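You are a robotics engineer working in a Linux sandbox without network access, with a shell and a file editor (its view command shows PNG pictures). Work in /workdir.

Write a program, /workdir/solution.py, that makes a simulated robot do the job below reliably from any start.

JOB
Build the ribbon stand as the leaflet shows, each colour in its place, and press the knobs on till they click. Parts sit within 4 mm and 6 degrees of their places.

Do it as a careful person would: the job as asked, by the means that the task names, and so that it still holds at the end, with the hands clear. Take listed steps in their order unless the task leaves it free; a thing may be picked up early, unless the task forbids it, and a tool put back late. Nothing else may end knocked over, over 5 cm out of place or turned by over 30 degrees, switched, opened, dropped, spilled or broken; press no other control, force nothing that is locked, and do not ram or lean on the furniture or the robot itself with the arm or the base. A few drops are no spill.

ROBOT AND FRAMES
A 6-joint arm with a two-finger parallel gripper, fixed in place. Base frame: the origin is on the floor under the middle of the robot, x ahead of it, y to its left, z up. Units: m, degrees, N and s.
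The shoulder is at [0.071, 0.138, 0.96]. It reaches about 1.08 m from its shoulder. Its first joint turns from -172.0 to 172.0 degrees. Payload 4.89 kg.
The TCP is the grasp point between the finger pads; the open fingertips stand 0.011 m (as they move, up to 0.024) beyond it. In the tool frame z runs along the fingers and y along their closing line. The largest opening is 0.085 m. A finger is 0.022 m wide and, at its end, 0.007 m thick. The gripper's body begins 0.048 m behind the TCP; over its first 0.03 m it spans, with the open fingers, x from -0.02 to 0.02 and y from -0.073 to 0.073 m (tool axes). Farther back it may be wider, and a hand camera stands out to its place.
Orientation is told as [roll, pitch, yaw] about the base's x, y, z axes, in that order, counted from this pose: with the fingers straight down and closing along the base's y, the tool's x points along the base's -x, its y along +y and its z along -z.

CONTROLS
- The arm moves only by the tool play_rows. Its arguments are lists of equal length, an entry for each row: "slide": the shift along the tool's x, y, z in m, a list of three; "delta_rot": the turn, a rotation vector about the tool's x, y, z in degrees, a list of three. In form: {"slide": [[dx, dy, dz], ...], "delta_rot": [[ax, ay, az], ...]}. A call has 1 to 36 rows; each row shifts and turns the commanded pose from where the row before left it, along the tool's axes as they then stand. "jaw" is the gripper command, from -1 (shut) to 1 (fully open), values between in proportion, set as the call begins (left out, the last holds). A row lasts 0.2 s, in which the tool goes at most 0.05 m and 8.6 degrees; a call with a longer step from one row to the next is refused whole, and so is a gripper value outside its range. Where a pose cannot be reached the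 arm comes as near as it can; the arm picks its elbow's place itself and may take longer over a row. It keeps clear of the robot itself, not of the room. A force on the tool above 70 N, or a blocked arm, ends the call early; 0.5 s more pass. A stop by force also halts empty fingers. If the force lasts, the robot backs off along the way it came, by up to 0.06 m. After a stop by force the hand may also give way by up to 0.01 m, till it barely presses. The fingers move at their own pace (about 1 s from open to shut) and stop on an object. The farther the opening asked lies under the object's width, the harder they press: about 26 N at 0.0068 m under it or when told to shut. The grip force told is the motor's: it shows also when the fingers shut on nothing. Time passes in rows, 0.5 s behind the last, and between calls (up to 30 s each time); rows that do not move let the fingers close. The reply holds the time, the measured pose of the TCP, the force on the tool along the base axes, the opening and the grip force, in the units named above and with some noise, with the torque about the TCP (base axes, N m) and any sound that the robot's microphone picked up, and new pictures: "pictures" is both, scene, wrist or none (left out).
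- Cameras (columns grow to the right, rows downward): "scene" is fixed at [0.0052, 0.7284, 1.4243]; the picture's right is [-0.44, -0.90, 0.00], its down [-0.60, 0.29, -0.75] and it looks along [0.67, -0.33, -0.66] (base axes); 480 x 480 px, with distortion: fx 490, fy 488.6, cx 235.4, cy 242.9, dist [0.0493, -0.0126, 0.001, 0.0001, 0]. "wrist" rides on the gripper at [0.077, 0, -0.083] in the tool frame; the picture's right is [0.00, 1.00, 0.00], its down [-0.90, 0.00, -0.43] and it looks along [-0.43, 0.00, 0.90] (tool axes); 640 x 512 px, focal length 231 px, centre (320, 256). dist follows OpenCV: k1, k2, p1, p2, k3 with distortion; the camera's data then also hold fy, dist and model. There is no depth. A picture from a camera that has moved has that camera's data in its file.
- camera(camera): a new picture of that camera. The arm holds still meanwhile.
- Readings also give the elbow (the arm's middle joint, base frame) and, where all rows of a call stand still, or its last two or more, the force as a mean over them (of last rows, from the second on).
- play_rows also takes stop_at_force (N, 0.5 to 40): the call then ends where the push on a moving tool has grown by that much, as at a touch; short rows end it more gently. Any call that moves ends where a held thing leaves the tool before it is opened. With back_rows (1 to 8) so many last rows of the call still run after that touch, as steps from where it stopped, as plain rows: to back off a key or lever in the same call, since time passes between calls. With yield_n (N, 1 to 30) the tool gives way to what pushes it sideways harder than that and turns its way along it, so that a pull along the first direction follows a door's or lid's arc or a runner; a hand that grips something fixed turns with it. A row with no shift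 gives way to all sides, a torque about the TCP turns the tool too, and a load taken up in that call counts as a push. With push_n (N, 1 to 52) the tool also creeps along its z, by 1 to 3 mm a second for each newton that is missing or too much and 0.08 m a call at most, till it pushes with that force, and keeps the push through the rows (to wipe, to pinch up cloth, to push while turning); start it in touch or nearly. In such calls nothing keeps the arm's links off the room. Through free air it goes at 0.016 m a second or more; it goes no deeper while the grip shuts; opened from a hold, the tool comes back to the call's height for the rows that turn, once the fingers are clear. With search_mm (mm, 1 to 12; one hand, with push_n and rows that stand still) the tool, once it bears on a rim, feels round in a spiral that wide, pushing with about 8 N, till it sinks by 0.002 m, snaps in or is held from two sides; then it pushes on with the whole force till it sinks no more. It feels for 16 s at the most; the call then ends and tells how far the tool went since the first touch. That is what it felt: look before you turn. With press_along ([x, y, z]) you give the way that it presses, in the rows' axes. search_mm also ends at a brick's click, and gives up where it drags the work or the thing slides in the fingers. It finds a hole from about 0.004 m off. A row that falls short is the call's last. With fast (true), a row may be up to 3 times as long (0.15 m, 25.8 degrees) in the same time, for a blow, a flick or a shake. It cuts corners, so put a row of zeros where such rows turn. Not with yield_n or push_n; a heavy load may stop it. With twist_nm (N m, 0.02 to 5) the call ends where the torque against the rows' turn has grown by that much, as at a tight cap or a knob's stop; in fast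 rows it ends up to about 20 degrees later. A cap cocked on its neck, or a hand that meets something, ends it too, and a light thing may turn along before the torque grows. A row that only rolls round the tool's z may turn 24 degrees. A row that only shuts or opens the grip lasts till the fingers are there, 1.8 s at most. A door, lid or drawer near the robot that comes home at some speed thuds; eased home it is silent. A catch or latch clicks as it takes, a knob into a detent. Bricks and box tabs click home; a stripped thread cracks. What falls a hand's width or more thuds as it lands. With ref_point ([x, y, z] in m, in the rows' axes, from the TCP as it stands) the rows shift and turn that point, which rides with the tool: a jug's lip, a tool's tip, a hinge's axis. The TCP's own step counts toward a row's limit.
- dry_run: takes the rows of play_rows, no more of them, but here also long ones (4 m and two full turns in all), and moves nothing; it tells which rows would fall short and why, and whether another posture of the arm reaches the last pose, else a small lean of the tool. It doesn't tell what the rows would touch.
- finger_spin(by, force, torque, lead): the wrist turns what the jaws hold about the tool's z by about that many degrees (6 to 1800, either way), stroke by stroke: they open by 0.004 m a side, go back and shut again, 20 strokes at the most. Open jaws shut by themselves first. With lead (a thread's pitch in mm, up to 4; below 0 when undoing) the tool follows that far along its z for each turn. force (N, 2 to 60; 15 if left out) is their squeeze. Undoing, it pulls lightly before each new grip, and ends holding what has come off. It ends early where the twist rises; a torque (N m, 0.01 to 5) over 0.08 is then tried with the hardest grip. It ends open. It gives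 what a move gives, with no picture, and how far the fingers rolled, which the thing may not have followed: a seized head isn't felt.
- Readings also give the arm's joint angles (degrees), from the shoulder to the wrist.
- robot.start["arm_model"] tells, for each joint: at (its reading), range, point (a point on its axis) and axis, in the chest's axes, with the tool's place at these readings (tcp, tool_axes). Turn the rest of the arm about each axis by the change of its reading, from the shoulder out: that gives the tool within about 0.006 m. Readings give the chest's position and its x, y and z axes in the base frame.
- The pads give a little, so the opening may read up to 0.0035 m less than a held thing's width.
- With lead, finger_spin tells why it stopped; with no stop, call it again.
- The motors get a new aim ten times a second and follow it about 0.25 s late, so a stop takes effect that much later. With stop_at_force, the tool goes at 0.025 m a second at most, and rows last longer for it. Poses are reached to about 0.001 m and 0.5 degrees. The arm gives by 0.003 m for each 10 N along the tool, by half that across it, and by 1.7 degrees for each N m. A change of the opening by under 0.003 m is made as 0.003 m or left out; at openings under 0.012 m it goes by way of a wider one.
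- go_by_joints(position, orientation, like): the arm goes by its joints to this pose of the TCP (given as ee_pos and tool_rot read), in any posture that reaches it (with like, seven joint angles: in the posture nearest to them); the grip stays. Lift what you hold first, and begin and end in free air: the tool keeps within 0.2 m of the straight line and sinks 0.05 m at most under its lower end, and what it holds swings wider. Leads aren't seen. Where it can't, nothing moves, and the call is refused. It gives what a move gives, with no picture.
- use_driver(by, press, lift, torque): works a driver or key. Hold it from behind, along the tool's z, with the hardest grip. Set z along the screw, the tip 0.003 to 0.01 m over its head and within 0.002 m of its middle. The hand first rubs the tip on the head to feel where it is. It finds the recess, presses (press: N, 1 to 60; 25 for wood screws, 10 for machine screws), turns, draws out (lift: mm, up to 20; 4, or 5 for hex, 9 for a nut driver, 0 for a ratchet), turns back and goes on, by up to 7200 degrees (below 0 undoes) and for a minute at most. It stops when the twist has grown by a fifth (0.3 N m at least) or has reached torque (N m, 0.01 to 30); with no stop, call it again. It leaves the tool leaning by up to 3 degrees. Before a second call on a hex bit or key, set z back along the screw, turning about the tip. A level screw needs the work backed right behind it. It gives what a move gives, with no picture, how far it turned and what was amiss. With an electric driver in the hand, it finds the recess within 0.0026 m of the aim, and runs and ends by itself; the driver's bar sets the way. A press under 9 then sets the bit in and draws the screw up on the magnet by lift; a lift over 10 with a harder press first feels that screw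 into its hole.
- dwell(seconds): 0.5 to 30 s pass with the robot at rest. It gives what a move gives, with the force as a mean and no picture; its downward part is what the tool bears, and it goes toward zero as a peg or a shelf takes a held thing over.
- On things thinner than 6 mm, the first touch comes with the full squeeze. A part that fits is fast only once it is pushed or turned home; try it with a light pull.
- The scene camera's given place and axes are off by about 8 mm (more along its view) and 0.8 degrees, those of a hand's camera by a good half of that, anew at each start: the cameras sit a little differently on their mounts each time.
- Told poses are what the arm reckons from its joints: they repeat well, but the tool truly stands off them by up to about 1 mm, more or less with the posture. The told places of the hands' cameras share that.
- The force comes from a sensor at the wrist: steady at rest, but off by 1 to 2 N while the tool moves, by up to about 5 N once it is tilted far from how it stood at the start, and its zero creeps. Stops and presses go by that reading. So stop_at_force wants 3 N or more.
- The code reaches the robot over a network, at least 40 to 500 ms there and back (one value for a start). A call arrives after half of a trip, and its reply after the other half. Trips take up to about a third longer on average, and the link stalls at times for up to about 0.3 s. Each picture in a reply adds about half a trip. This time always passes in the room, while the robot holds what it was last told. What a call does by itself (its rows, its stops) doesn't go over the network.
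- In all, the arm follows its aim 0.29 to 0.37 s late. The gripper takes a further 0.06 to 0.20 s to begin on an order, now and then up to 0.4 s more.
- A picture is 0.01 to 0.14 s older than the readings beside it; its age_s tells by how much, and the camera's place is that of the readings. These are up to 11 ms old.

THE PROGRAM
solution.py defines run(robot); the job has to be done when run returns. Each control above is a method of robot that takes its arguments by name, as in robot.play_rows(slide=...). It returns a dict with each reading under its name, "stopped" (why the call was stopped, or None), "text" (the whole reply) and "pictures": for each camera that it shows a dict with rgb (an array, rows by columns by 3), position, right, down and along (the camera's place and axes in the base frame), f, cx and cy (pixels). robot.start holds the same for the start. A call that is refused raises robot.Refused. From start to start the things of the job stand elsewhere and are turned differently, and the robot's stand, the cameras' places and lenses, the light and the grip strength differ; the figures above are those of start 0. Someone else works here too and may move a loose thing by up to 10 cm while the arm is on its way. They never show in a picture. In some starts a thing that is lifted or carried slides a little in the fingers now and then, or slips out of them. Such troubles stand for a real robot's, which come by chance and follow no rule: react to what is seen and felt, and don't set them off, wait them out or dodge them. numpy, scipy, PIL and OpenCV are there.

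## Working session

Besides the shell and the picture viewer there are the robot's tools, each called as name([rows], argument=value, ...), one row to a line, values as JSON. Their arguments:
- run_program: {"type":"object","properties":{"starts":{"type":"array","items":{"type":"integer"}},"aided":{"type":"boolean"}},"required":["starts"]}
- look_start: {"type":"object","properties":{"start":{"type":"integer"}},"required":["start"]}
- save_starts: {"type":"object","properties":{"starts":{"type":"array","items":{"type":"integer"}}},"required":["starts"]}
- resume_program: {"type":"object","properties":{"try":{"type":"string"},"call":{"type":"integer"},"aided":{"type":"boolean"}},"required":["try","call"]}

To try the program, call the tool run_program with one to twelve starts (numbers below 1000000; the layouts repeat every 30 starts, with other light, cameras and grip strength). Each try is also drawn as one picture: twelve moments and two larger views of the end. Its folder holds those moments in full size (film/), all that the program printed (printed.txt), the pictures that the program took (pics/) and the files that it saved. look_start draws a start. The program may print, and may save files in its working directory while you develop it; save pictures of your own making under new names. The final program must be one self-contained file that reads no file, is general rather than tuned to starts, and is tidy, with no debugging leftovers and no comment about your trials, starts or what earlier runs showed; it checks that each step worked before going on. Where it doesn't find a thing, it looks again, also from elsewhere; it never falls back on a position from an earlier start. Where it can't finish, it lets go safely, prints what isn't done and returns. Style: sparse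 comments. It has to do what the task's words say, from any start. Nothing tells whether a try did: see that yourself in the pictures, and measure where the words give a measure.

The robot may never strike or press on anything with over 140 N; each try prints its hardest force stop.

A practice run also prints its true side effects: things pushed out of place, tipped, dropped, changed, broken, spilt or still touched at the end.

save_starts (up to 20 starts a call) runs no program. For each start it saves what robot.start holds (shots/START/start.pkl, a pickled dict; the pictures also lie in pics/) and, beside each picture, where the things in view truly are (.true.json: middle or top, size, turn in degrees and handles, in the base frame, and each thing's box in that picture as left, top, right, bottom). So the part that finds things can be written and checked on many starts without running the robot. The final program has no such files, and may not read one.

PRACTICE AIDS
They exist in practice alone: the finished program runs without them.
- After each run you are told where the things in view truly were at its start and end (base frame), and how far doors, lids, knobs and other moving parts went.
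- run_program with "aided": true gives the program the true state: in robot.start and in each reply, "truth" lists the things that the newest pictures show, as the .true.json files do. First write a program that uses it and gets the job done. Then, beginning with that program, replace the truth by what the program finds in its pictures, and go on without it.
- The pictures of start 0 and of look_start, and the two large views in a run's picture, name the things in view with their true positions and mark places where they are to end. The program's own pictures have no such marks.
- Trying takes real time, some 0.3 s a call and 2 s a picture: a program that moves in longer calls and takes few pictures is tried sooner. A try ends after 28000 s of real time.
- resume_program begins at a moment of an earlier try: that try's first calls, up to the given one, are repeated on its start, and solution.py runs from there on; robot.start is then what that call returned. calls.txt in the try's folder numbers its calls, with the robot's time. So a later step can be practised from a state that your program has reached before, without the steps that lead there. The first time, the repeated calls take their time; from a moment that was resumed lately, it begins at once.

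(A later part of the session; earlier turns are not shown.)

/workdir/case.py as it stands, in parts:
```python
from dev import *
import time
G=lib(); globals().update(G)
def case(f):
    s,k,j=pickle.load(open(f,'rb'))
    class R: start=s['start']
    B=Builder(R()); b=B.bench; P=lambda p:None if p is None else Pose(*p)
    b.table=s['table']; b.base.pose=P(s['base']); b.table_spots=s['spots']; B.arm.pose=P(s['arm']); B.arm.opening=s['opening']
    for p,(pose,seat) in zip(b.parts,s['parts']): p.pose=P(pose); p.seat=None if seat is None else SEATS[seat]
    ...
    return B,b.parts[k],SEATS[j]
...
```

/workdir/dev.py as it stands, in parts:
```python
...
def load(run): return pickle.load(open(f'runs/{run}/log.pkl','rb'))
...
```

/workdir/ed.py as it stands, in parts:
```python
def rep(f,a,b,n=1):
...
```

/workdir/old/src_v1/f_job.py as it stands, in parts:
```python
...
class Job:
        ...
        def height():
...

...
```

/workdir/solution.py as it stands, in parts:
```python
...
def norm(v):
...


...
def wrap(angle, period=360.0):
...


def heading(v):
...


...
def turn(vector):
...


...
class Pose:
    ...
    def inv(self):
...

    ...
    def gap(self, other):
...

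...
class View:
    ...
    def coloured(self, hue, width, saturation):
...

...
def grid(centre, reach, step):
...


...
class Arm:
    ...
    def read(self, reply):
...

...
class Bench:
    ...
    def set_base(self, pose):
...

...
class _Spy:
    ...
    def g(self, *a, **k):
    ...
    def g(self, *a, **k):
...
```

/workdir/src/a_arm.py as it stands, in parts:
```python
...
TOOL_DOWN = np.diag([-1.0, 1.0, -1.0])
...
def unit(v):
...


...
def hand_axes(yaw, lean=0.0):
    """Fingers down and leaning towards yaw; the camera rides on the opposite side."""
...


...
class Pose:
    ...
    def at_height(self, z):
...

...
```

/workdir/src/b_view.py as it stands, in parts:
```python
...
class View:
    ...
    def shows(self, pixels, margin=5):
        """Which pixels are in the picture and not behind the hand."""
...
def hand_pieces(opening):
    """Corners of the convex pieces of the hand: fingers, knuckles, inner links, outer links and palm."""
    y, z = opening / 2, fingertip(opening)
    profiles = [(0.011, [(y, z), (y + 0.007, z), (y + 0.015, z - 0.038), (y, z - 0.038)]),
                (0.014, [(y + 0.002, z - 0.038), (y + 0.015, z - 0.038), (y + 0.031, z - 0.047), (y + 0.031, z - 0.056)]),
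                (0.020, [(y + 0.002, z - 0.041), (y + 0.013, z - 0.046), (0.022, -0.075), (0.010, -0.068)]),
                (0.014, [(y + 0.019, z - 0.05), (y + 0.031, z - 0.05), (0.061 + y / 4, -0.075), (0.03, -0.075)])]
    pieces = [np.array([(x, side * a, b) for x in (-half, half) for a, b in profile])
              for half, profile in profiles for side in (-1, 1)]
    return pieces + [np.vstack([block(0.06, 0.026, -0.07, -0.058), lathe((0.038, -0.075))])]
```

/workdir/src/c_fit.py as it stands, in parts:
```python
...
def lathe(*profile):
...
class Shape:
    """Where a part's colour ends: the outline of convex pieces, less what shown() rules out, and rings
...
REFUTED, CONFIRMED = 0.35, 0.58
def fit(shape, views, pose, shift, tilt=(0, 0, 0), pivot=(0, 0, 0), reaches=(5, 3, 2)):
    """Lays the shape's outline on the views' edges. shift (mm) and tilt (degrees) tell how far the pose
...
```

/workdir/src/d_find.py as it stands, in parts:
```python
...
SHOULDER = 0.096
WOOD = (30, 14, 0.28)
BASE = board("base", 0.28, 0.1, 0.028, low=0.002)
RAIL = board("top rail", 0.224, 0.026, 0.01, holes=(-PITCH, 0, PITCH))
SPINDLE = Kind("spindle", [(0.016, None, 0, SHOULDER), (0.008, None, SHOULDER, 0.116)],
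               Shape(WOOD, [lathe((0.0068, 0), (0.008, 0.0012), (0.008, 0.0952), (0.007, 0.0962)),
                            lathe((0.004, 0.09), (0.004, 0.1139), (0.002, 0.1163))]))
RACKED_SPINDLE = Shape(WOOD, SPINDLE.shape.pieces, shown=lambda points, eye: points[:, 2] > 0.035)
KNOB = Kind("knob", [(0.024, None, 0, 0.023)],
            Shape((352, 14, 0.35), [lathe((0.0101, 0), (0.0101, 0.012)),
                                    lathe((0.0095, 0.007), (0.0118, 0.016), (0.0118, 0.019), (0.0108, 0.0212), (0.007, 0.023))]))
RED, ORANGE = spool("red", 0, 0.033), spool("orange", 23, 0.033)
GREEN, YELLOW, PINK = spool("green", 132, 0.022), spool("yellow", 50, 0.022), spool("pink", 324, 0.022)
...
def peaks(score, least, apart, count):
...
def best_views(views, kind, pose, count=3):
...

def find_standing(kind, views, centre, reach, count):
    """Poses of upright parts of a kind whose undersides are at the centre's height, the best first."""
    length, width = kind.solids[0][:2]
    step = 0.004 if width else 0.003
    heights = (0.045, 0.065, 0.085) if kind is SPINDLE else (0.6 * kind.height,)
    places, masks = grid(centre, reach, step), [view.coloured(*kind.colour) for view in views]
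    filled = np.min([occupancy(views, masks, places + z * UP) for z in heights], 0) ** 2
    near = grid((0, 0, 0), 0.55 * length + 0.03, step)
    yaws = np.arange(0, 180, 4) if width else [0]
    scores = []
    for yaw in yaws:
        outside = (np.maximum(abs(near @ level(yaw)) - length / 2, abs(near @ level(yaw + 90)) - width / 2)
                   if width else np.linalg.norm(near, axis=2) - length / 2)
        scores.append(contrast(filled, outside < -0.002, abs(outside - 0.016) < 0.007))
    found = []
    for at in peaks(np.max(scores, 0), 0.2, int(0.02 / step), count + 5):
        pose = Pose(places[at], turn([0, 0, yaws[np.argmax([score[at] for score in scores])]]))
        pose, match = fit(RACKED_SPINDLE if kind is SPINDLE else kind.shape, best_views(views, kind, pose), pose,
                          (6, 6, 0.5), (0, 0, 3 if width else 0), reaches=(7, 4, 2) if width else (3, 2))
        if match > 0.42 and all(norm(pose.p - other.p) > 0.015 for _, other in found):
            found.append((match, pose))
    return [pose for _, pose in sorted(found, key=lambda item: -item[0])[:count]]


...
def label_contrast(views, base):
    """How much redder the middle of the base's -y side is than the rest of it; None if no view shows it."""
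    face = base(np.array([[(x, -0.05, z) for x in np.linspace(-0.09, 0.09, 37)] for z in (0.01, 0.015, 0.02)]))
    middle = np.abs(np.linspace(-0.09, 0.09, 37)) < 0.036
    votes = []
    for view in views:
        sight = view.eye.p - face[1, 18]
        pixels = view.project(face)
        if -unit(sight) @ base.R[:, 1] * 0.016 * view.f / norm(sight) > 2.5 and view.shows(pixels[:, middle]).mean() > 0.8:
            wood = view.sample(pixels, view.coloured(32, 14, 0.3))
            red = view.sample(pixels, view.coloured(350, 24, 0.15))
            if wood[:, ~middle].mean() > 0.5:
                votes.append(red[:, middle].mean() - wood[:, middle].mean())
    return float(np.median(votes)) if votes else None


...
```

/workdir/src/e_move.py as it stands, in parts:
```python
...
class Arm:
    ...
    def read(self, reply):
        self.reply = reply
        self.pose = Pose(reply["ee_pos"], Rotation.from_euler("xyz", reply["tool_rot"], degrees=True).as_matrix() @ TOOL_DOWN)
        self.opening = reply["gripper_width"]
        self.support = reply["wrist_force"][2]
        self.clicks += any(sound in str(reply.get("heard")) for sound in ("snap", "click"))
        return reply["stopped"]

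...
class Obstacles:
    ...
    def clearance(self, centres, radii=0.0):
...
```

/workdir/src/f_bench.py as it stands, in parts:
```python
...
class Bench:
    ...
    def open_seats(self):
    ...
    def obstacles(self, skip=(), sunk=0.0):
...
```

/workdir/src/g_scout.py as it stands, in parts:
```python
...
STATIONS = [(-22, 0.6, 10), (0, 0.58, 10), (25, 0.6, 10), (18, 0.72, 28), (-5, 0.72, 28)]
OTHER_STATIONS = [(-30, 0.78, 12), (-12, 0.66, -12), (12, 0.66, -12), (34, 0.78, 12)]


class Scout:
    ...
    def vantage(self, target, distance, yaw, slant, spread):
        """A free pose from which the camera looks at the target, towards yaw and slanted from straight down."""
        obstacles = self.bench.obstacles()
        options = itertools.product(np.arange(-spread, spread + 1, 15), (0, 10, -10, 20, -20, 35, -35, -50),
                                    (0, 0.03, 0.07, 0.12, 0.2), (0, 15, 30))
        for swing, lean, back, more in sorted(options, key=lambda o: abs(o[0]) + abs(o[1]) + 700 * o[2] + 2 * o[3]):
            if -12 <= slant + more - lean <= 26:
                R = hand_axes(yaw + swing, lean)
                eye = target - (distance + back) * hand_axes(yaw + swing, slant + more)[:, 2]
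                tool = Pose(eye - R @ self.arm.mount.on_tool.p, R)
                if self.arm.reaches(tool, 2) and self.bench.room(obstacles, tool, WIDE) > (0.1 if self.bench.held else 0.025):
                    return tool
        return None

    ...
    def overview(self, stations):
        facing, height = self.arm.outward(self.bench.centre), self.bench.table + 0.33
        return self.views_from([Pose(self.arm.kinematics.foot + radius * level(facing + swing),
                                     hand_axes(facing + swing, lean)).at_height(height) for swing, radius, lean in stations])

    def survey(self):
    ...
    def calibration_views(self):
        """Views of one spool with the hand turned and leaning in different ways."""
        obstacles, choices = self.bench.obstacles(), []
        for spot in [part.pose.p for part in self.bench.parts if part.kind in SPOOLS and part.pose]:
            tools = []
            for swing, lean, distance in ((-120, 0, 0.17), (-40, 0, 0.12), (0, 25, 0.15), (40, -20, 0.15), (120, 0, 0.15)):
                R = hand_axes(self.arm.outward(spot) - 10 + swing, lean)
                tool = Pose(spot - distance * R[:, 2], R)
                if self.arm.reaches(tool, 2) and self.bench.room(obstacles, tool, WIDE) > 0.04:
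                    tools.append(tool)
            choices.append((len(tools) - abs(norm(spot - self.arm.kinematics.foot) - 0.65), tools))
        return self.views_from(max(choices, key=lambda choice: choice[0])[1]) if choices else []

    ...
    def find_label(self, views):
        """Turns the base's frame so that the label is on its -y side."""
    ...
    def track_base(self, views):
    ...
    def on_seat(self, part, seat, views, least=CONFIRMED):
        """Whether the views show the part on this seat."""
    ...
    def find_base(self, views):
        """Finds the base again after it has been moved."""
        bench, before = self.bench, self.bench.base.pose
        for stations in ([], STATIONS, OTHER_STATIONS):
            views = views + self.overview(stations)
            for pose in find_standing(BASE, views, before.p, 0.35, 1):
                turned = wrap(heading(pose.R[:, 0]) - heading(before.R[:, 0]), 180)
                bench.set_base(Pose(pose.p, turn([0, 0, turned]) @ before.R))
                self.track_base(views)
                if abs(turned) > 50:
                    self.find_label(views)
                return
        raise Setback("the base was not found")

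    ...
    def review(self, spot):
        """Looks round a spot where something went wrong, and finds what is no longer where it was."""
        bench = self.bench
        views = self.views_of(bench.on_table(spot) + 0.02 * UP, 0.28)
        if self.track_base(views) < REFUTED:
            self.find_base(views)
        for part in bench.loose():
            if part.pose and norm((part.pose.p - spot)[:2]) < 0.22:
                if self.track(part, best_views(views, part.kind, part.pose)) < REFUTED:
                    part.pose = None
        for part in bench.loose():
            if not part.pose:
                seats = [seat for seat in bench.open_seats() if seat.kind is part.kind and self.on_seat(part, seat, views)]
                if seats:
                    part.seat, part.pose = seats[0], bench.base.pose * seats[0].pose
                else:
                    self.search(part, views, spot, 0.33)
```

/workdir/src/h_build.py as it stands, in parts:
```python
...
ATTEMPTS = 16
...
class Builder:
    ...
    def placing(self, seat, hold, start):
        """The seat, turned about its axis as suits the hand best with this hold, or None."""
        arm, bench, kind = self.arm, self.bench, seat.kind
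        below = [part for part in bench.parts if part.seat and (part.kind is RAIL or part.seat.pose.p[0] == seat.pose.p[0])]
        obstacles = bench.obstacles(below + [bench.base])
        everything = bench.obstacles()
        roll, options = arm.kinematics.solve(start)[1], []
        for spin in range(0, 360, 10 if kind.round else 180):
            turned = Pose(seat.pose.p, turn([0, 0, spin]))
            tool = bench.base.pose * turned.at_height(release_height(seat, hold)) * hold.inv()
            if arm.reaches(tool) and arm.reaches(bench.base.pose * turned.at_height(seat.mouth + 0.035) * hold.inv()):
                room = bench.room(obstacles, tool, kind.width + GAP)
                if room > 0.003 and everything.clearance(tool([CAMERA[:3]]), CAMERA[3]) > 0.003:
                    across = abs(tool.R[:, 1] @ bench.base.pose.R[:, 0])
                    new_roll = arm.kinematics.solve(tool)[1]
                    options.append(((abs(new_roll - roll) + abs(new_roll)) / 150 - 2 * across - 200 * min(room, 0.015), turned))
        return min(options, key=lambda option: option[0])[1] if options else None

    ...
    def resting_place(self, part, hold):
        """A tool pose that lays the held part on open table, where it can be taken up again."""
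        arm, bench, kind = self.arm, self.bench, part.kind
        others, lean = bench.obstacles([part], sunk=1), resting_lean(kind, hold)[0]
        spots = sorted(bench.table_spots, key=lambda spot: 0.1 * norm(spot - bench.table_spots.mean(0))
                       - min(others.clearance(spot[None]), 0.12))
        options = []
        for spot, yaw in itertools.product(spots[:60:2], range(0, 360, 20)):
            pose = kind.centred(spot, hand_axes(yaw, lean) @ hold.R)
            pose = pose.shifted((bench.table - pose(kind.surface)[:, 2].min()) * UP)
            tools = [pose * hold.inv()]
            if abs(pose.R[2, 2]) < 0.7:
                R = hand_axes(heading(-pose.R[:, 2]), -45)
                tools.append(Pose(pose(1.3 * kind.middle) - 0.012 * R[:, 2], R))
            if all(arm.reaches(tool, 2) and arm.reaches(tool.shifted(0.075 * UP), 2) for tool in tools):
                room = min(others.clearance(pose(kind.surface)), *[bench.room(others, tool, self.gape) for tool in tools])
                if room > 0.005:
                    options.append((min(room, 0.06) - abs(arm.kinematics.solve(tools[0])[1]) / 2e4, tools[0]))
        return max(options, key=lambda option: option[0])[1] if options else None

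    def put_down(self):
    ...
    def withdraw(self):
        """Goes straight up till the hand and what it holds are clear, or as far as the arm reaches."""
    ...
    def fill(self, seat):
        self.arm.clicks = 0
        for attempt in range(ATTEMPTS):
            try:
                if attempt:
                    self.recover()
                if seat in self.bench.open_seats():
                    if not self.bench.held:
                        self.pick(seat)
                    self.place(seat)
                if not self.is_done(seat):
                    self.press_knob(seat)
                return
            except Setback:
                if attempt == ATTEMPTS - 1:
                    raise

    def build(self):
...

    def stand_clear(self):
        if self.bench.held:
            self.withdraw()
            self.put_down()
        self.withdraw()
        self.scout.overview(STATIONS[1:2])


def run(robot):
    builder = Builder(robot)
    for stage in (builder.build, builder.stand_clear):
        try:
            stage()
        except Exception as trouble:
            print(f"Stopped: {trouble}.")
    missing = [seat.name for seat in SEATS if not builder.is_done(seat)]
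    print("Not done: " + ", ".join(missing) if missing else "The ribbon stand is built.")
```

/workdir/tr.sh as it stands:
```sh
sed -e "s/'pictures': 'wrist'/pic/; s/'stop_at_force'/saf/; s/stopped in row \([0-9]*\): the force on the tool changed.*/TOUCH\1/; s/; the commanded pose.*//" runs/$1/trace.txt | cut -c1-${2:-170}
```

```bash
cd /workdir && cat ed.py && python3 - <<'EOF'
from ed import *
import re
def sub(f,a,b):
    s=open(f).read(); assert s.count(a)==1,(a,s.count(a)); open(f,'w').write(s.replace(a,b))
sub('src/d_find.py','def find_standing(kind, views, centre, reach, count):\n    """Poses of upright parts of a kind whose undersides are at the centre\'s height, the best first."""',
 'def guess_standing(kind, colour, views, centre, reach, count):\n    """Rough poses of upright things of a kind\'s size whose undersides are at the centre\'s height."""')
sub('src/d_find.py','places, masks = grid(centre, reach, step), [view.coloured(*kind.colour) for view in views]\n    filled = np.min','places, masks = grid(centre, reach, step), [view.coloured(*colour) for view in views]\n    filled = np.min')
sub('src/d_find.py','''    found = []
    for at in peaks(np.max(scores, 0), 0.2, int(0.02 / step), count + 5):
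        pose = Pose(places[at], turn([0, 0, yaws[np.argmax([score[at] for score in scores])]]))
        pose, match = fit(RACKED_SPINDLE if kind is SPINDLE else kind.shape, best_views(views, kind, pose), pose,
                          (6, 6, 0.5), (0, 0, 3 if width else 0), reaches=(7, 4, 2) if width else (3, 2))
''','''    return [Pose(places[at], turn([0, 0, yaws[np.argmax([score[at] for score in scores])]]))
            for at in peaks(np.max(scores, 0), 0.2, int(0.02 / step), count)]


def find_standing(kind, views, centre, reach, count):
    """Poses of upright parts of a kind, the best first."""
    found = []
    for pose in guess_standing(kind, kind.colour, views, centre, reach, count + 5):
        pose, match = fit(RACKED_SPINDLE if kind is SPINDLE else kind.shape, best_views(views, kind, pose), pose,
                          (6, 6, 0.5), (0, 0, 0 if kind.round else 3), reaches=(3, 2) if kind.round else (7, 4, 2))
''')
sub('src/g_scout.py','''        """Finds the base again after it has been moved."""
        bench, before = self.bench, self.bench.base.pose
        for stations in ([], STATIONS, OTHER_STATIONS):
            views = views + self.overview(stations)
            for pose in find_standing(BASE, views, before.p, 0.35, 1):
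                turned = wrap(heading(pose.R[:, 0]) - heading(before.R[:, 0]), 180)
                bench.set_base(Pose(pose.p, turn([0, 0, turned]) @ before.R))
                self.track_base(views)
                if abs(turned) > 50:
                    self.find_label(views)
                return
        raise''','''        """Finds the base again after it has been moved, with whatever stands on it."""
        bench, before = self.bench, self.bench.base.pose
        for stations in ([], STATIONS, OTHER_STATIONS):
            views, fits = views + self.overview(stations), [(0.7, before)]
            for guess in guess_standing(BASE, ANY_COLOUR, views, before.p, 0.35, 3):
                turned = wrap(heading(guess.R[:, 0]) - heading(before.R[:, 0]), 180)
                for along, across in itertools.product(np.arange(-0.048, 0.05, 0.012), (-0.008, 0, 0.008)):
                    bench.set_base(Pose(guess([along, across, 0]), turn([0, 0, turned]) @ before.R))
                    fits.append((self.track_base(best_views(views, BASE, bench.base.pose)), bench.base.pose))
            bench.set_base(max(fits, key=lambda item: item[0])[1])
            if bench.base.pose is not before:
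                self.track_base(views)
                if bench.base.pose.gap(before)[1] > 50:
                    self.find_label(views)
                return
        raise''')
sub('src/g_scout.py','''        if self.track_base(views) < REFUTED:
            self.find_base''','''        if self.track_base(views) < (CONFIRMED if norm((bench.base.pose.p - spot)[:2]) < 0.13 else REFUTED):
            self.find_base''')
sub('src/c_fit.py','WOOD = (30, 14, 0.28)\n','WOOD = (30, 14, 0.28)\nANY_COLOUR = (0, 181, 0.25)\n')
EOF
cat > fb.py <<'EOF'
import sys,pickle,glob,copy,time,numpy as np
np.set_printoptions(suppress=True, linewidth=200)
class End(BaseException): pass
run=sys.argv[1]
L=pickle.load(open(f'runs/{run}/log.pkl','rb')); G={}; exec(compile(open(f'runs/{run}/solution.py').read(),'s','exec'),G)
src=''.join(open(f).read() for f in sorted(glob.glob('src/*.py')))
import ast
tree=ast.parse(src); G['ANY_COLOUR']=eval(src.split('ANY_COLOUR = ')[1].split('\n')[0])
for n in ast.walk(tree):
    if isinstance(n,ast.FunctionDef) and n.name in('guess_standing','find_base'): exec(compile(ast.Module([n],[]),'n','exec'),G)
class R:
    start=L[0]; k=0; Refused=KeyError
    def play_rows(s,**kw):
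        s.k+=1
        if s.k>min(len(L)-3,205): raise End
        return L[s.k]
old=G['Scout'].find_base
true=[t for t in L[0]['truth'] if 'base' in t['name']][0]
def new(self,views):
    b=self.bench; keep=b.base.pose; self.overview=lambda s:[]; t=time.time()
    gs=G['guess_standing'](G['BASE'],G['ANY_COLOUR'],views,keep.p,0.35,3)
    print(run,'guesses',[((g.inv()(true['centre']))[:2]*1e3).round().tolist() for g in gs],end=' ')
    try:
        G['find_base'](self,views); print('err',((b.base.pose.p-true['centre'])[:2]*1e3).round(1),round(self.track_base(views),2),'t',round(time.time()-t,1))
    except G['Setback']: print('NOT FOUND')
    del self.overview; b.set_base(keep); return old(self,views)
G['Scout'].find_base=new
try: G['_run'](R())
except End: pass
EOF
nproc; for r in 1 2 6 7; do OMP_NUM_THREADS=1 python3 fb.py 014_start$r > fb$r.txt 2>&1 & done; wait; cat fb?.txt
```

```text
def rep(f,a,b,n=1):
    f='/workdir/src/'+f if not f.endswith('tail.py') else '/workdir/tail.py'
    s=open(f).read(); assert s.count(a)>=1,('missing',a[:60]); assert n!=1 or s.count(a)==1,('many',a[:60]); open(f,'w').write(s.replace(a,b))
def between(f,a,b,new):
    f='/workdir/src/'+f
    s=open(f).read(); i=s.index(a); j=s.index(b,i) if b else len(s); open(f,'w').write(s[:i]+new+s[j:])
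2
Traceback (most recent call last):
  File "/workdir/fb.py", line 8, in <module>
    tree=ast.parse(src); G['ANY_COLOUR']=eval(src.split('ANY_COLOUR = ')[1].split('\n')[0])
                                              ~~~~~~~~~~~~~~~~~~~~~~~~~~^^^
IndexError: list index out of range
Traceback (most recent call last):
  File "/workdir/fb.py", line 8, in <module>
    tree=ast.parse(src); G['ANY_COLOUR']=eval(src.split('ANY_COLOUR = ')[1].split('\n')[0])
                                              ~~~~~~~~~~~~~~~~~~~~~~~~~~^^^
IndexError: list index out of range
Traceback (most recent call last):
  File "/workdir/fb.py", line 8, in <module>
    tree=ast.parse(src); G['ANY_COLOUR']=eval(src.split('ANY_COLOUR = ')[1].split('\n')[0])
                                              ~~~~~~~~~~~~~~~~~~~~~~~~~~^^^
IndexError: list index out of range
Traceback (most recent call last):
  File "/workdir/fb.py", line 8, in <module>
    tree=ast.parse(src); G['ANY_COLOUR']=eval(src.split('ANY_COLOUR = ')[1].split('\n')[0])
                                              ~~~~~~~~~~~~~~~~~~~~~~~~~~^^^
IndexError: list index out of rangeTraceback (most recent call last):
  File "<stdin>", line 54, in <module>
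  File "<stdin>", line 4, in sub
AssertionError: ('WOOD = (30, 14, 0.28)\n', 0)
```

```bash
cd /workdir && grep -n "^WOOD" src/*.py && python3 - <<'EOF'
from ed import *
rep('d_find.py','WOOD = (30, 14, 0.28)\n','WOOD = (30, 14, 0.28)\nANY_COLOUR = (0, 181, 0.25)\n')
EOF
for r in 1 2 6 7; do OMP_NUM_THREADS=1 python3 fb.py 014_start$r > fb$r.txt 2>&1 & done; wait; cat fb?.txt
```

```text
src/d_find.py:50:WOOD = (30, 14, 0.28)
014_start1 guesses [[6.0, 1.0], [-17.0, 1.0], [27.0, 4.0]] err [0.5 0. ] 0.98 t 3.0
014_start1 guesses [[-4.0, 1.0], [17.0, 5.0], [46.0, 3.0]] err [ 0.4 -0.1] 0.93 t 2.9
014_start1 guesses [[-5.0, 5.0], [19.0, 5.0], [-26.0, 2.0]] err [ 0.3 -0.2] 0.97 t 2.3
The ribbon stand is built.
014_start2 guesses [[5.0, 2.0], [26.0, -1.0], [-16.0, 5.0]] err [ 1.7 -0.1] 0.99 t 2.9
014_start2 guesses [[4.0, 1.0], [-19.0, 2.0], [27.0, -0.0]] err [ 1.5 -0.1] 0.96 t 1.2
014_start2 guesses [[2.0, -1.0], [25.0, -0.0], [49.0, 0.0]] err [ 1.7 -0.2] 0.91 t 2.6
014_start6 guesses [[2.0, 1.0], [28.0, 1.0], [53.0, 2.0]] err [-0.2 -0. ] 0.98 t 2.6
014_start6 guesses [[-4.0, -4.0], [-29.0, -4.0], [-55.0, -4.0]] err [-1.   0.3] 0.86 t 2.3
014_start6 guesses [[-381.0, -211.0], [-375.0, -180.0], [-348.0, -251.0]] NOT FOUND
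014_start6 guesses [[-4.0, -6.0], [18.0, -4.0], [44.0, -6.0]] err [-1.2  0.1] 0.97 t 0.7
The ribbon stand is built.
014_start7 guesses [[-0.0, 1.0], [20.0, 1.0], [-20.0, 1.0]] err [ 0.5 -0.9] 0.98 t 2.4
014_start7 guesses [[5.0, 0.0], [-16.0, 1.0], [-36.0, 1.0]] err [ 0.4 -0.9] 0.98 t 2.8
014_start7 guesses [[5.0, -1.0], [-16.0, -0.0], [-36.0, 0.0]] err [ 0.4 -1. ] 0.82 t 0.7
```

```bash
cd /workdir && python3 - <<'EOF'
from ed import *
rep('g_scout.py','''                for along, across in itertools.product(np.arange(-0.048, 0.05, 0.012), (-0.008, 0, 0.008)):
                    bench.set_base(Pose(guess([along, across, 0]), turn([0, 0, turned]) @ before.R))
''','''                for spot in grid(guess.p, 0.008, 0.008).reshape(-1, 3):
                    bench.set_base(Pose(spot, turn([0, 0, turned]) @ before.R))
''')
EOF
for r in 1 2 6 7; do OMP_NUM_THREADS=1 python3 fb.py 014_start$r > fb$r.txt 2>&1 & done; wait; cat fb?.txt | sed 's/guesses.*\]\] //' | tr '\n' ';'; awk 'length>120{print FILENAME":"FNR": "length}' src/*.py; cat src/*.py > /tmp/all.py; python3 -m pyflakes /tmp/all.py 2>&1 | head
```

```text
014_start1 err [0.5 0. ] 0.98 t 1.3;014_start1 err [ 0.4 -0.1] 0.93 t 0.7;014_start1 err [ 0.3 -0.2] 0.96 t 0.7;The ribbon stand is built.;014_start2 err [ 1.7 -0.1] 0.99 t 1.5;014_start2 err [ 1.5 -0.1] 0.96 t 1.1;014_start2 err [ 1.7 -0.2] 0.91 t 1.2;014_start6 err [-0.2 -0. ] 0.98 t 1.2;014_start6 err [-1.   0.3] 0.86 t 1.3;014_start6 NOT FOUND;014_start6 err [-1.2  0.1] 0.97 t 0.5;The ribbon stand is built.;014_start7 err [ 0.5 -0.9] 0.98 t 1.7;014_start7 err [ 0.4 -0.9] 0.98 t 1.3;014_start7 err [ 0.5 -1.1] 0.82 t 0.4;src/b_view.py:102: 122
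src/d_find.py:60: 129
src/d_find.py:267: 123
src/e_move.py:19: 126
src/g_scout.py:35: 126
src/g_scout.py:46: 125
src/g_scout.py:68: 123
src/g_scout.py:225: 123
src/h_build.py:72: 124
src/h_build.py:84: 128
src/h_build.py:235: 122
python3.13: No module named pyflakes
```

```bash
cd /workdir && python3 - <<'EOF'
from ed import *
rep('b_view.py','''                (0.014, [(y + 0.002, z - 0.038), (y + 0.015, z - 0.038), (y + 0.031, z - 0.047), (y + 0.031, z - 0.056)]),
''','''                (0.014, [(y + 0.002, z - 0.038), (y + 0.015, z - 0.038),
                         (y + 0.031, z - 0.047), (y + 0.031, z - 0.056)]),
''')
rep('d_find.py','''            Shape((352, 14, 0.35), [lathe((0.0101, 0), (0.0101, 0.012)),
                                    lathe((0.0095''','''            Shape((352, 14, 0.35),
                  [lathe((0.0101, 0), (0.0101, 0.012)),
                   lathe((0.0095''')
rep('d_find.py','''        if -unit(sight) @ base.R[:, 1] * 0.016 * view.f / norm(sight) > 2.5 and view.shows(pixels[:, middle]).mean() > 0.8:
''','''        size = -unit(sight) @ base.R[:, 1] * 0.016 * view.f / norm(sight)
        if size > 2.5 and view.shows(pixels[:, middle]).mean() > 0.8:
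''')
rep('e_move.py','''        self.pose = Pose(reply["ee_pos"], Rotation.from_euler("xyz", reply["tool_rot"], degrees=True).as_matrix() @ TOOL_DOWN)
''','''        turned = Rotation.from_euler("xyz", reply["tool_rot"], degrees=True).as_matrix()
        self.pose = Pose(reply["ee_pos"], turned @ TOOL_DOWN)
''')
rep('g_scout.py','''        obstacles = self.bench.obstacles()
        options = itertools.product(np.arange(-spread''','''        obstacles, needed = self.bench.obstacles(), 0.1 if self.bench.held else 0.025
        options = itertools.product(np.arange(-spread''')
rep('g_scout.py','> (0.1 if self.bench.held else 0.025):','> needed:')
rep('g_scout.py','''hand_axes(facing + swing, lean)).at_height(height) for swing, radius, lean in stations])''','''hand_axes(facing + swing, lean)).at_height(height)
                                for swing, radius, lean in stations])''')
rep('g_scout.py','''in ((-120, 0, 0.17), (-40, 0, 0.12), (0, 25, 0.15), (40, -20, 0.15), (120, 0, 0.15)):''','''in CLOSE_LOOKS:''')
rep('g_scout.py','''(34, 0.78, 12)]
''','''(34, 0.78, 12)]
CLOSE_LOOKS = [(-120, 0, 0.17), (-40, 0, 0.12), (0, 25, 0.15), (40, -20, 0.15), (120, 0, 0.15)]
''')
rep('g_scout.py','''                seats = [seat for seat in bench.open_seats() if seat.kind is part.kind and self.on_seat(part, seat, views)]
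''','''                seats = [seat for seat in bench.open_seats()
                         if seat.kind is part.kind and self.on_seat(part, seat, views)]
''')
rep('h_build.py','''        below = [part for part in bench.parts if part.seat and (part''','''        below = [part for part in bench.parts
                 if part.seat and (part''')
rep('h_build.py','''                    options.append(((abs(new_roll - roll) + abs(new_roll)) / 150 - 2 * across - 200 * min(room, 0.015), turned))
''','''                    cost = (abs(new_roll - roll) + abs(new_roll)) / 150 - 2 * across - 200 * min(room, 0.015)
                    options.append((cost, turned))
''')
rep('h_build.py','''                room = min(others.clearance(pose(kind.surface)), *[bench.room''','''                room = min(others.clearance(pose(kind.surface)),
                           *[bench.room''')
rep('h_build.py','''            except Setback:
                if attempt == ATTEMPTS - 1:
                    raise
''','''            except Setback as setback:
                if attempt == ATTEMPTS - 1:
                    raise
                print(f"Trying again: {setback}.")
''')
rep('h_build.py','''    def stand_clear(self):
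        if self.bench.held:
            self.withdraw()
            self.put_down()
        self.withdraw()
''','''    def let_go(self):
        if self.bench.held:
            self.withdraw()
            self.put_down()

    def stand_clear(self):
        self.withdraw()
''')
rep('h_build.py','(builder.build, builder.stand_clear)','(builder.build, builder.let_go, builder.stand_clear)')
import ast,glob,re,collections
src=''.join(open(f).read() for f in sorted(glob.glob('src/*.py')))
cnt=collections.Counter(re.findall(r'[A-Za-z_]\w*',src))
t=ast.parse(src); names=set()
for n in ast.walk(t):
    if isinstance(n,(ast.FunctionDef,ast.ClassDef)): names.add(n.name)
    elif isinstance(n,ast.Name) and isinstance(n.ctx,ast.Store): names.add(n.id)
    elif isinstance(n,ast.Attribute) and isinstance(n.ctx,ast.Store): names.add(n.attr)
    elif isinstance(n,ast.alias): names.add(n.asname or n.name)
print('once:',[n for n in names if cnt[n]==1])
for f in ast.walk(t):
    if isinstance(f,ast.FunctionDef):
        st={n.id for n in ast.walk(f) if isinstance(n,ast.Name) and isinstance(n.ctx,ast.Store)}|{a.arg for a in f.args.args}
        ld={n.id for n in ast.walk(f) if isinstance(n,ast.Name) and isinstance(n.ctx,ast.Load)}
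        if st-ld-{'_','self'}: print(f.name,st-ld-{'_','self'})
EOF
awk 'length>120{print FILENAME":"FNR": "length}' src/*.py; sh mk.sh drop.py
```

```text
once: ['__mul__', '__call__']
grasp_for_table {'pose'}
```

run_program(starts=[26,3,15,20], aided=true)

```text
start 26: the program ran to its end; ended at 904 s after 246 calls; force stops 0; side effects: none; picture: runs/015_start26/film.png
truly, at the start (base frame, m): ribbon stand base middle [0.471, 0.448, 0.754], turned -128.0 degrees; spindle middle [0.329, 0.774, 0.798], turned -45.0 degrees; spindle middle [0.368, 0.735, 0.798], turned -45.0 degrees; spindle middle [0.407, 0.697, 0.798], turned -45.0 degrees; red ribbon spool middle [0.642, 0.277, 0.756], turned 79.0 degrees; orange ribbon spool middle [0.754, 0.317, 0.756], turned 130.0 degrees; green ribbon spool middle [0.568, 0.216, 0.751], turned 89.0 degrees; yellow ribbon spool middle [0.759, 0.165, 0.751], turned -140.0 degrees; pink ribbon spool middle [0.835, 0.113, 0.751], turned 6.0 degrees; blue ribbon spool middle [0.654, 0.437, 0.756], turned 12.0 degrees; purple ribbon spool middle [0.821, 0.265, 0.756], turned -163.0 degrees; top rail middle [0.283, 0.651, 0.759], turned -45.0 degrees; knob middle [0.172, 0.701, 0.751], turned 40.0 degrees; knob middle [0.156, 0.594, 0.751], turned -28.0 degrees; knob middle [0.204, 0.806, 0.751], turned -160.0 degrees
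truly, at the end (base frame, m): ribbon stand base middle [0.471, 0.448, 0.754], turned -128.0 degrees; red ribbon spool middle [0.525, 0.517, 0.784], turned 51.0 degrees; orange ribbon spool middle [0.526, 0.517, 0.817], turned 102.0 degrees; green ribbon spool middle [0.471, 0.447, 0.779], turned -2.0 degrees; yellow ribbon spool middle [0.471, 0.448, 0.801], turned -138.0 degrees; pink ribbon spool middle [0.471, 0.448, 0.823], turned -2.0 degrees; blue ribbon spool middle [0.417, 0.379, 0.784], turned -57.0 degrees; purple ribbon spool middle [0.417, 0.379, 0.817], turned 169.0 degrees; top rail middle [0.471, 0.448, 0.845], turned -128.0 degrees; knob middle [0.525, 0.516, 0.862], turned -39.0 degrees; knob middle [0.471, 0.448, 0.862], turned 171.0 degrees; knob middle [0.417, 0.38, 0.862], turned 65.0 degrees; leaflet middle [0.662, 0.674, 0.873], turned -43.0 degrees
{0: 0.21, 4: 0.61, 11: 0.38, 13: 0.78, 10: 0.56}
Trying again: the spindle is not in the fingers.
Trying again: the spindle is not in the fingers.
Trying again: the spindle lies awkwardly.
Trying again: the green spool is not in the fingers.
Trying again: the top rail is not in the fingers.
Trying again: the knob is not in the fingers.
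Trying again: the knob is not in the fingers.
The ribbon stand is built.
setbacks 7 cpu 53

start 3: the program ran to its end; ended at 872 s after 254 calls; force stops 0; side effects: none; picture: runs/015_start3/film.png
truly, at the start (base frame, m): ribbon stand base middle [0.681, 0.181, 0.754], turned -86.0 degrees; spindle middle [0.78, 0.565, 0.798], turned -90.0 degrees; spindle middle [0.78, 0.51, 0.798], turned -90.0 degrees; spindle middle [0.78, 0.455, 0.798], turned -90.0 degrees; red ribbon spool middle [0.544, -0.102, 0.756], turned -86.0 degrees; orange ribbon spool middle [0.522, 0.069, 0.756], turned -121.0 degrees; green ribbon spool middle [0.883, -0.173, 0.751], turned 53.0 degrees; yellow ribbon spool middle [0.805, -0.046, 0.751], turned 96.0 degrees; pink ribbon spool middle [0.509, 0.164, 0.751], turned -92.0 degrees; blue ribbon spool middle [0.824, 0.116, 0.756], turned -59.0 degrees; purple ribbon spool middle [0.616, -0.018, 0.756], turned 18.0 degrees; top rail middle [0.66, 0.51, 0.759], turned -90.0 degrees; knob middle [0.586, 0.205, 0.751], turned 72.0 degrees; knob middle [0.526, 0.332, 0.751], turned -130.0 degrees; knob middle [0.706, 0.373, 0.751], turned -61.0 degrees
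truly, at the end (base frame, m): ribbon stand base middle [0.681, 0.181, 0.754], turned -86.0 degrees; red ribbon spool middle [0.675, 0.269, 0.784], turned -41.0 degrees; orange ribbon spool middle [0.676, 0.269, 0.817], turned -96.0 degrees; green ribbon spool middle [0.681, 0.181, 0.779], turned 146.0 degrees; yellow ribbon spool middle [0.681, 0.181, 0.801], turned 149.0 degrees; pink ribbon spool middle [0.682, 0.181, 0.823], turned -87.0 degrees; blue ribbon spool middle [0.688, 0.093, 0.784], turned -35.0 degrees; purple ribbon spool middle [0.687, 0.093, 0.817], turned 36.0 degrees; top rail middle [0.681, 0.18, 0.845], turned 94.0 degrees; knob middle [0.687, 0.093, 0.862], turned 63.0 degrees; knob middle [0.681, 0.181, 0.862], turned -147.0 degrees; knob middle [0.675, 0.269, 0.862], turned -67.0 degrees
{2: 0.72, 8: 0.54, 11: 0.98, 13: 0.22}
Trying again: the spindle is not in the fingers.
Trying again: the fingers met something on the way to the spindle.
Trying again: the purple spool is not in the fingers.
Trying again: the top rail is not in the fingers.
Trying again: the top rail lies awkwardly.
Trying again: the knob is not in the fingers.
Trying again: the knob is not in the fingers.
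Trying again: the knob is not in the fingers.
The ribbon stand is built.
setbacks 8 cpu 51

start 15: the program ran to its end; ended at 863 s after 244 calls; force stops 0; side effects: none; picture: runs/015_start15/film.png
truly, at the start (base frame, m): ribbon stand base middle [0.661, 0.517, 0.754], turned 43.0 degrees; spindle middle [0.47, 0.774, 0.798], turned -45.0 degrees; spindle middle [0.509, 0.735, 0.798], turned -45.0 degrees; spindle middle [0.548, 0.697, 0.798], turned -45.0 degrees; red ribbon spool middle [1.035, 0.318, 0.756], turned 9.0 degrees; orange ribbon spool middle [0.574, 0.307, 0.756], turned 85.0 degrees; green ribbon spool middle [0.931, 0.243, 0.751], turned 153.0 degrees; yellow ribbon spool middle [0.852, 0.166, 0.751], turned 38.0 degrees; pink ribbon spool middle [0.773, 0.448, 0.751], turned -44.0 degrees; blue ribbon spool middle [0.815, 0.317, 0.756], turned -54.0 degrees; purple ribbon spool middle [0.713, 0.355, 0.756], turned 51.0 degrees; top rail middle [0.424, 0.651, 0.759], turned -45.0 degrees; knob middle [0.291, 0.721, 0.751], turned 159.0 degrees; knob middle [0.241, 0.654, 0.751], turned 56.0 degrees; knob middle [0.536, 0.394, 0.751], turned -148.0 degrees
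truly, at the end (base frame, m): ribbon stand base middle [0.661, 0.517, 0.754], turned 43.0 degrees; red ribbon spool middle [0.598, 0.457, 0.784], turned 117.0 degrees; orange ribbon spool middle [0.597, 0.457, 0.817], turned 39.0 degrees; green ribbon spool middle [0.662, 0.517, 0.779], turned -174.0 degrees; yellow ribbon spool middle [0.661, 0.517, 0.801], turned 32.0 degrees; pink ribbon spool middle [0.662, 0.517, 0.823], turned -87.0 degrees; blue ribbon spool middle [0.726, 0.578, 0.784], turned -71.0 degrees; purple ribbon spool middle [0.726, 0.577, 0.817], turned 2.0 degrees; top rail middle [0.66, 0.517, 0.845], turned -137.0 degrees; knob middle [0.661, 0.517, 0.862], turned 72.0 degrees; knob middle [0.725, 0.577, 0.862], turned -35.0 degrees; knob middle [0.597, 0.457, 0.862], turned 145.0 degrees
{1: 0.93, 8: 0.23, 11: 0.47, 13: 0.75, 10: 0.82}
Trying again: the spindle is not in the fingers.
Trying again: the purple spool is not in the fingers.
Trying again: the pink spool is not between the fingers.
Trying again: the top rail is not in the fingers.
Trying again: the knob is not in the fingers.
Trying again: the knob is not in the fingers.
Trying again: the knob lies awkwardly.
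The ribbon stand is built.
setbacks 7 cpu 58

start 20: the program ran to its end; ended at 1163 s after 286 calls; force stops 0; side effects: none; picture: runs/015_start20/film.png
truly, at the start (base frame, m): ribbon stand base middle [0.537, 0.457, 0.754], turned 3.0 degrees; spindle middle [0.4, 0.845, 0.798], turned -45.0 degrees; spindle middle [0.438, 0.806, 0.798], turned -45.0 degrees; spindle middle [0.477, 0.767, 0.798], turned -45.0 degrees; red ribbon spool middle [0.827, 0.495, 0.756], turned -131.0 degrees; orange ribbon spool middle [0.756, 0.427, 0.756], turned -41.0 degrees; green ribbon spool middle [0.706, 0.651, 0.751], turned -10.0 degrees; yellow ribbon spool middle [0.882, 0.149, 0.751], turned 126.0 degrees; pink ribbon spool middle [0.93, 0.428, 0.751], turned 112.0 degrees; blue ribbon spool middle [0.782, 0.333, 0.756], turned -44.0 degrees; purple ribbon spool middle [0.632, 0.226, 0.756], turned 39.0 degrees; top rail middle [0.354, 0.721, 0.759], turned -45.0 degrees; knob middle [0.349, 0.792, 0.751], turned 55.0 degrees; knob middle [0.46, 0.907, 0.751], turned 4.0 degrees; knob middle [0.618, 0.695, 0.751], turned 180.0 degrees
truly, at the end (base frame, m): ribbon stand base middle [0.537, 0.457, 0.754], turned 3.0 degrees; spindle middle [0.625, 0.462, 0.802], turned -32.0 degrees; red ribbon spool middle [0.45, 0.452, 0.784], turned -147.0 degrees; orange ribbon spool middle [0.45, 0.452, 0.817], turned -18.0 degrees; green ribbon spool middle [0.538, 0.458, 0.779], turned -36.0 degrees; yellow ribbon spool middle [0.538, 0.457, 0.801], turned 179.0 degrees; pink ribbon spool middle [0.538, 0.458, 0.823], turned 155.0 degrees; blue ribbon spool middle [0.626, 0.463, 0.784], turned 59.0 degrees; purple ribbon spool middle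 [0.626, 0.462, 0.817], turned 103.0 degrees; top rail middle [0.538, 0.457, 0.845], turned -177.0 degrees; knob middle [0.538, 0.458, 0.862], turned 67.0 degrees; knob middle [0.529, 0.974, 0.752], turned 39.0 degrees; knob middle [0.449, 0.451, 0.862], turned -18.0 degrees
{0: 0.24, 6: 0.66, 11: 0.83, 13: 0.35, 10: 0.94}
Trying again: the spindle is not in the fingers.
Trying again: the orange spool is not in the fingers.
Trying again: the top rail is not in the fingers.
Trying again: the top rail lies awkwardly.
Trying again: the knob is not in the fingers.
Trying again: the knob lies awkwardly.
Trying again: the knob is not in the fingers.
Trying again: the knob cannot be reached.
Trying again: the knob cannot be reached.
Trying again: the knob cannot be reached.
Trying again: the knob cannot be reached.
Trying again: the knob cannot be reached.
Trying again: the knob cannot be reached.
Trying again: the knob cannot be reached.
Trying again: the knob cannot be reached.
Trying again: the knob cannot be reached.
Trying again: the knob cannot be reached.
Trying again: the knob cannot be reached.
Trying again: the knob cannot be reached.
Trying again: the knob cannot be reached.
Trying again: the knob cannot be reached.
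Stopped: the knob cannot be reached.
Not done: knob (right)
setbacks 22 cpu 93
```

View /workdir/runs/015_start20/film.png

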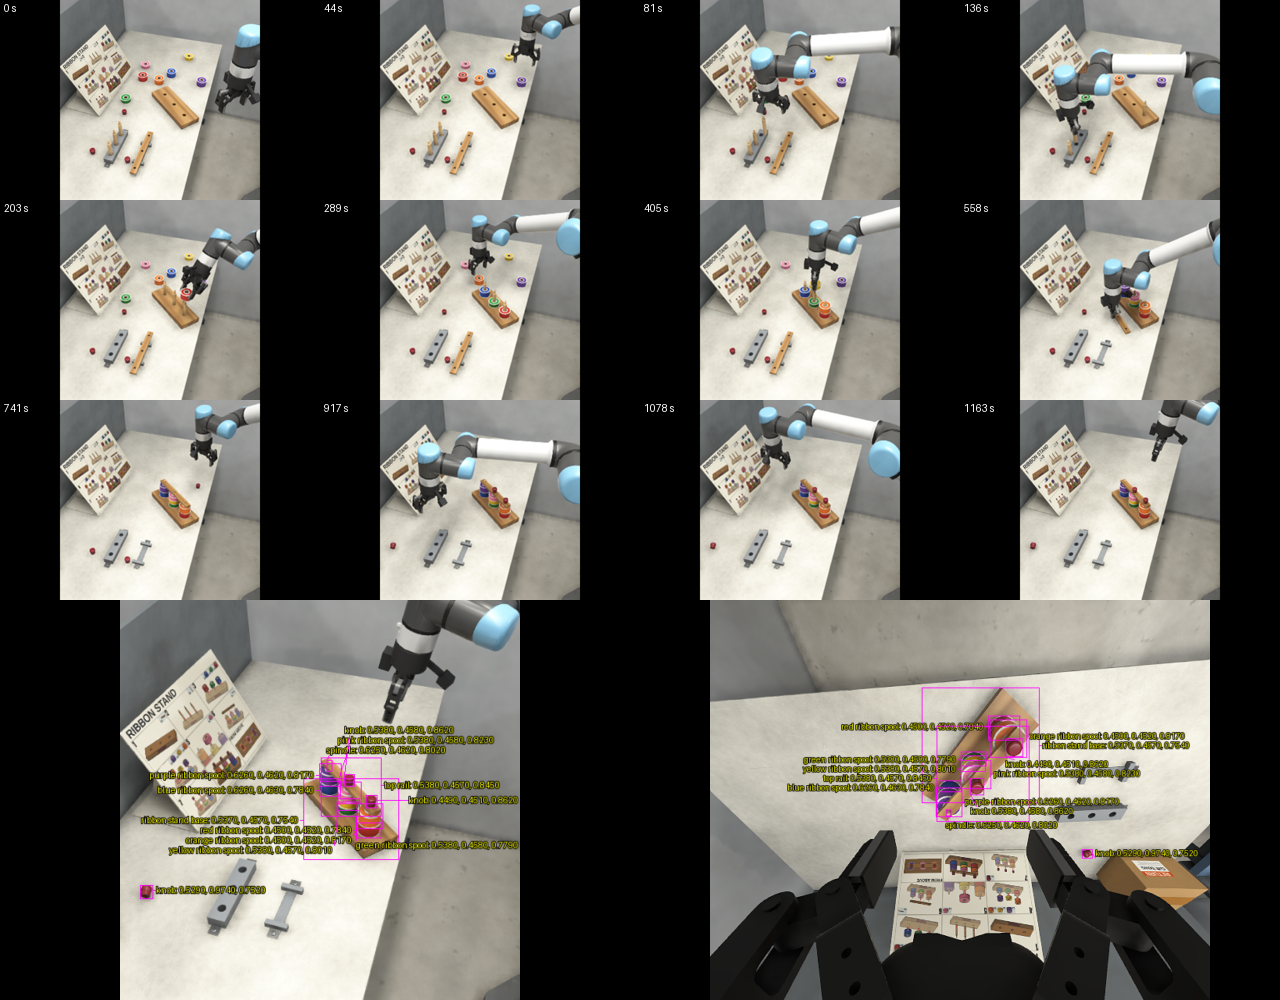

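```bash
cd /workdir && cat c2.py; sh tr.sh 015_start20 190 | awk '/DROP knob/{n++} n==2{print}' | grep -v "fit \|on_seat" | head -42
```

```text
from case import *
for f in sorted(glob.glob('cases/*.pkl')):
    B,part,seat=case(f); b=B.bench
    hull=cv2.convexHull(np.float32([t['centre'][:2] for t in B.arm.robot.start['truth'] if 'leaf' not in t['name']])); s=grid(b.base.pose.p,.7,.02).reshape(-1,3)
    b.table_spots=s[[cv2.pointPolygonTest(hull,tuple(x[:2]),False)>=0 for x in s]]
    t=time.time(); h=B.grasp_for_seat(part,seat); t1=time.time(); h2=B.grasp_for_table(part); t2=time.time()
    print(f,h,h2 and (h2.p.round(3),h2.R[:,2].round(2),resting_lean(part.kind,h2)),round(t1-t,1),round(t2-t1,1))
    if h2:
        r=B.resting_place(part,h2); print('   rest',r and r.p,round(time.time()-t2,1))
        if r:
            part.pose=settled(part.kind,r*h2,b.table); h=B.grasp_for_seat(part,seat); print('   then',part.pose.R[:,2].round(2),h and h.R[:,2].round(2))
DROP knob 5 20
  #224 t837.3 n7  [0.4834, 0.8306, 0.8316] [-0.1, -24.7, 60.8] F [-1.57, 1.26, 0.84] w 0.0236 
  #225 t839.2 n5 {'jaw': -0.29} [0.511, 0.7543, 0.8477] [-0.1, -24.9, 61.3] F [-1.42, 0.61, 1.04] w 0.0304 
  #226 t840.7 n3  [0.511, 0.7544, 0.8476] [-0.1, -24.9, 61.3] F [-1.2, 1.28, 1.09] w 0.0304 
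SETBACK the knob is not in the fingers
RECOVER
  #227 t842.6 n4 {'jaw': -0.11} [0.511, 0.7544, 0.8476] [-0.1, -24.9, 61.3] F [-1.22, 1.28, 1.12] w 0.0384 
  #228 t844.9 n7 {pic} [0.5107, 0.7538, 0.9246] [-0.1, -24.9, 61.3] F [-1.13, 1.17, 0.52] w 0.0384 
  #229 t849.9 n20 {pic, 'jaw': 1.0} [0.4712, 0.7646, 0.9383] [0.1, -9.9, -16.2] F [-0.31, -0.2, -0.46] w 0.0851 
  #230 t854.6 n18 {pic, 'jaw': 1.0} [0.4893, 0.7191, 0.9389] [0.0, -10.1, 59.4] F [-0.75, 0.71, 0.0] w 0.0851 
  #231 t859.0 n17 {pic, 'jaw': 1.0} [0.5389, 0.7235, 0.939] [0.1, -10.1, 133.8] F [-0.26, 0.42, -0.18] w 0.0851 
SEARCH ('knob', None)   
    clouds => [([525.0, 968.0, 757.0], 260)]
    find_fallen 0.96 [517.5 979.3 748.4] z[ 0.875 -0.451  0.174] yaw-27.3
  #232 t866.3 n29 {pic, 'jaw': 1.0} [0.4264, 0.9005, 0.8772] [-0.5, -35.3, 34.8] F [-2.41, 1.62, 1.97] w 0.0851 
  #233 t870.2 n14 {pic, 'jaw': 1.0} [0.4908, 0.8974, 0.8507] [0.4, -35.1, 64.2] F [-1.71, 1.77, 1.9] w 0.0851 
  #234 t874.0 n14 {pic, 'jaw': 1.0} [0.5339, 0.8482, 0.8777] [-0.1, -35.0, 94.2] F [-0.63, 1.41, 1.91] w 0.0851 
    clouds => [([527.0, 973.0, 752.0], 204)]
    find_fallen 0.95 [518.  979.4 748.4] z[ 0.868 -0.459  0.19 ] yaw-27.9
    search => True [518.  979.4 748.4] z[ 0.868 -0.459  0.19 ] yaw-27.9 ERR [-1.   0.1 -1.4] tilt 79/80
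PICK 
    grasp_for_seat => None 0.038
    grasp_for_table => None 0.031
NUDGE ('knob', '[518.  979.4 748.4] z[ 0.868 -0.459  0.19 ] yaw-27.9')
SETBACK the knob cannot be reached
RECOVER
  #235 t879.0 n5 {pic} [0.5337, 0.8486, 0.9248] [-0.1, -35.0, 94.2] F [-0.69, 1.39, 1.4] w 0.0851 
  #236 t884.5 n22 {pic, 'jaw': 1.0} [0.5139, 0.8428, 0.9838] [0.1, -34.7, 16.2] F [-2.31, 1.05, 1.04] w 0.0851 
  #237 t888.3 n14 {pic, 'jaw': 1.0} [0.5184, 0.821, 0.9555] [-0.1, -20.0, 60.5] F [-1.33, 1.11, 1.19] w 0.0851 
  #238 t892.1 n14 {pic, 'jaw': 1.0} [0.5397, 0.8292, 0.9826] [-0.1, -34.7, 106.0] F [-0.83, 1.33, 1.37] w 0.0851 
PICK 
    grasp_for_seat => None 0.031
    grasp_for_table => None 0.031
NUDGE ('knob', '[517.6 979.  748.4] z[ 0.873 -0.449  0.189] yaw-27.2')
SETBACK the knob cannot be reached
RECOVER
  #239 t901.7 n29 {pic, 'jaw': 1.0} [0.4489, 0.8295, 0.9133] [0.1, -19.9, 0.0] F [-0.7, 0.59, 0.44] w 0.0851 
  #240 t906.1 n17 {pic, 'jaw': 1.0} [0.5188, 0.7929, 0.9384] [0.0, -10.1, 59.9] F [-0.86, 1.02, 0.06] w 0.0851 
  #241 t909.1 n10 {pic, 'jaw': 1.0} [0.5403, 0.7989, 0.9561] [0.0, -20.2, 89.8] F [-1.17, 0.89, 0.46] w 0.0851 
PICK 
    grasp_for_seat => None 0.031
    grasp_for_table => None 0.031
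```

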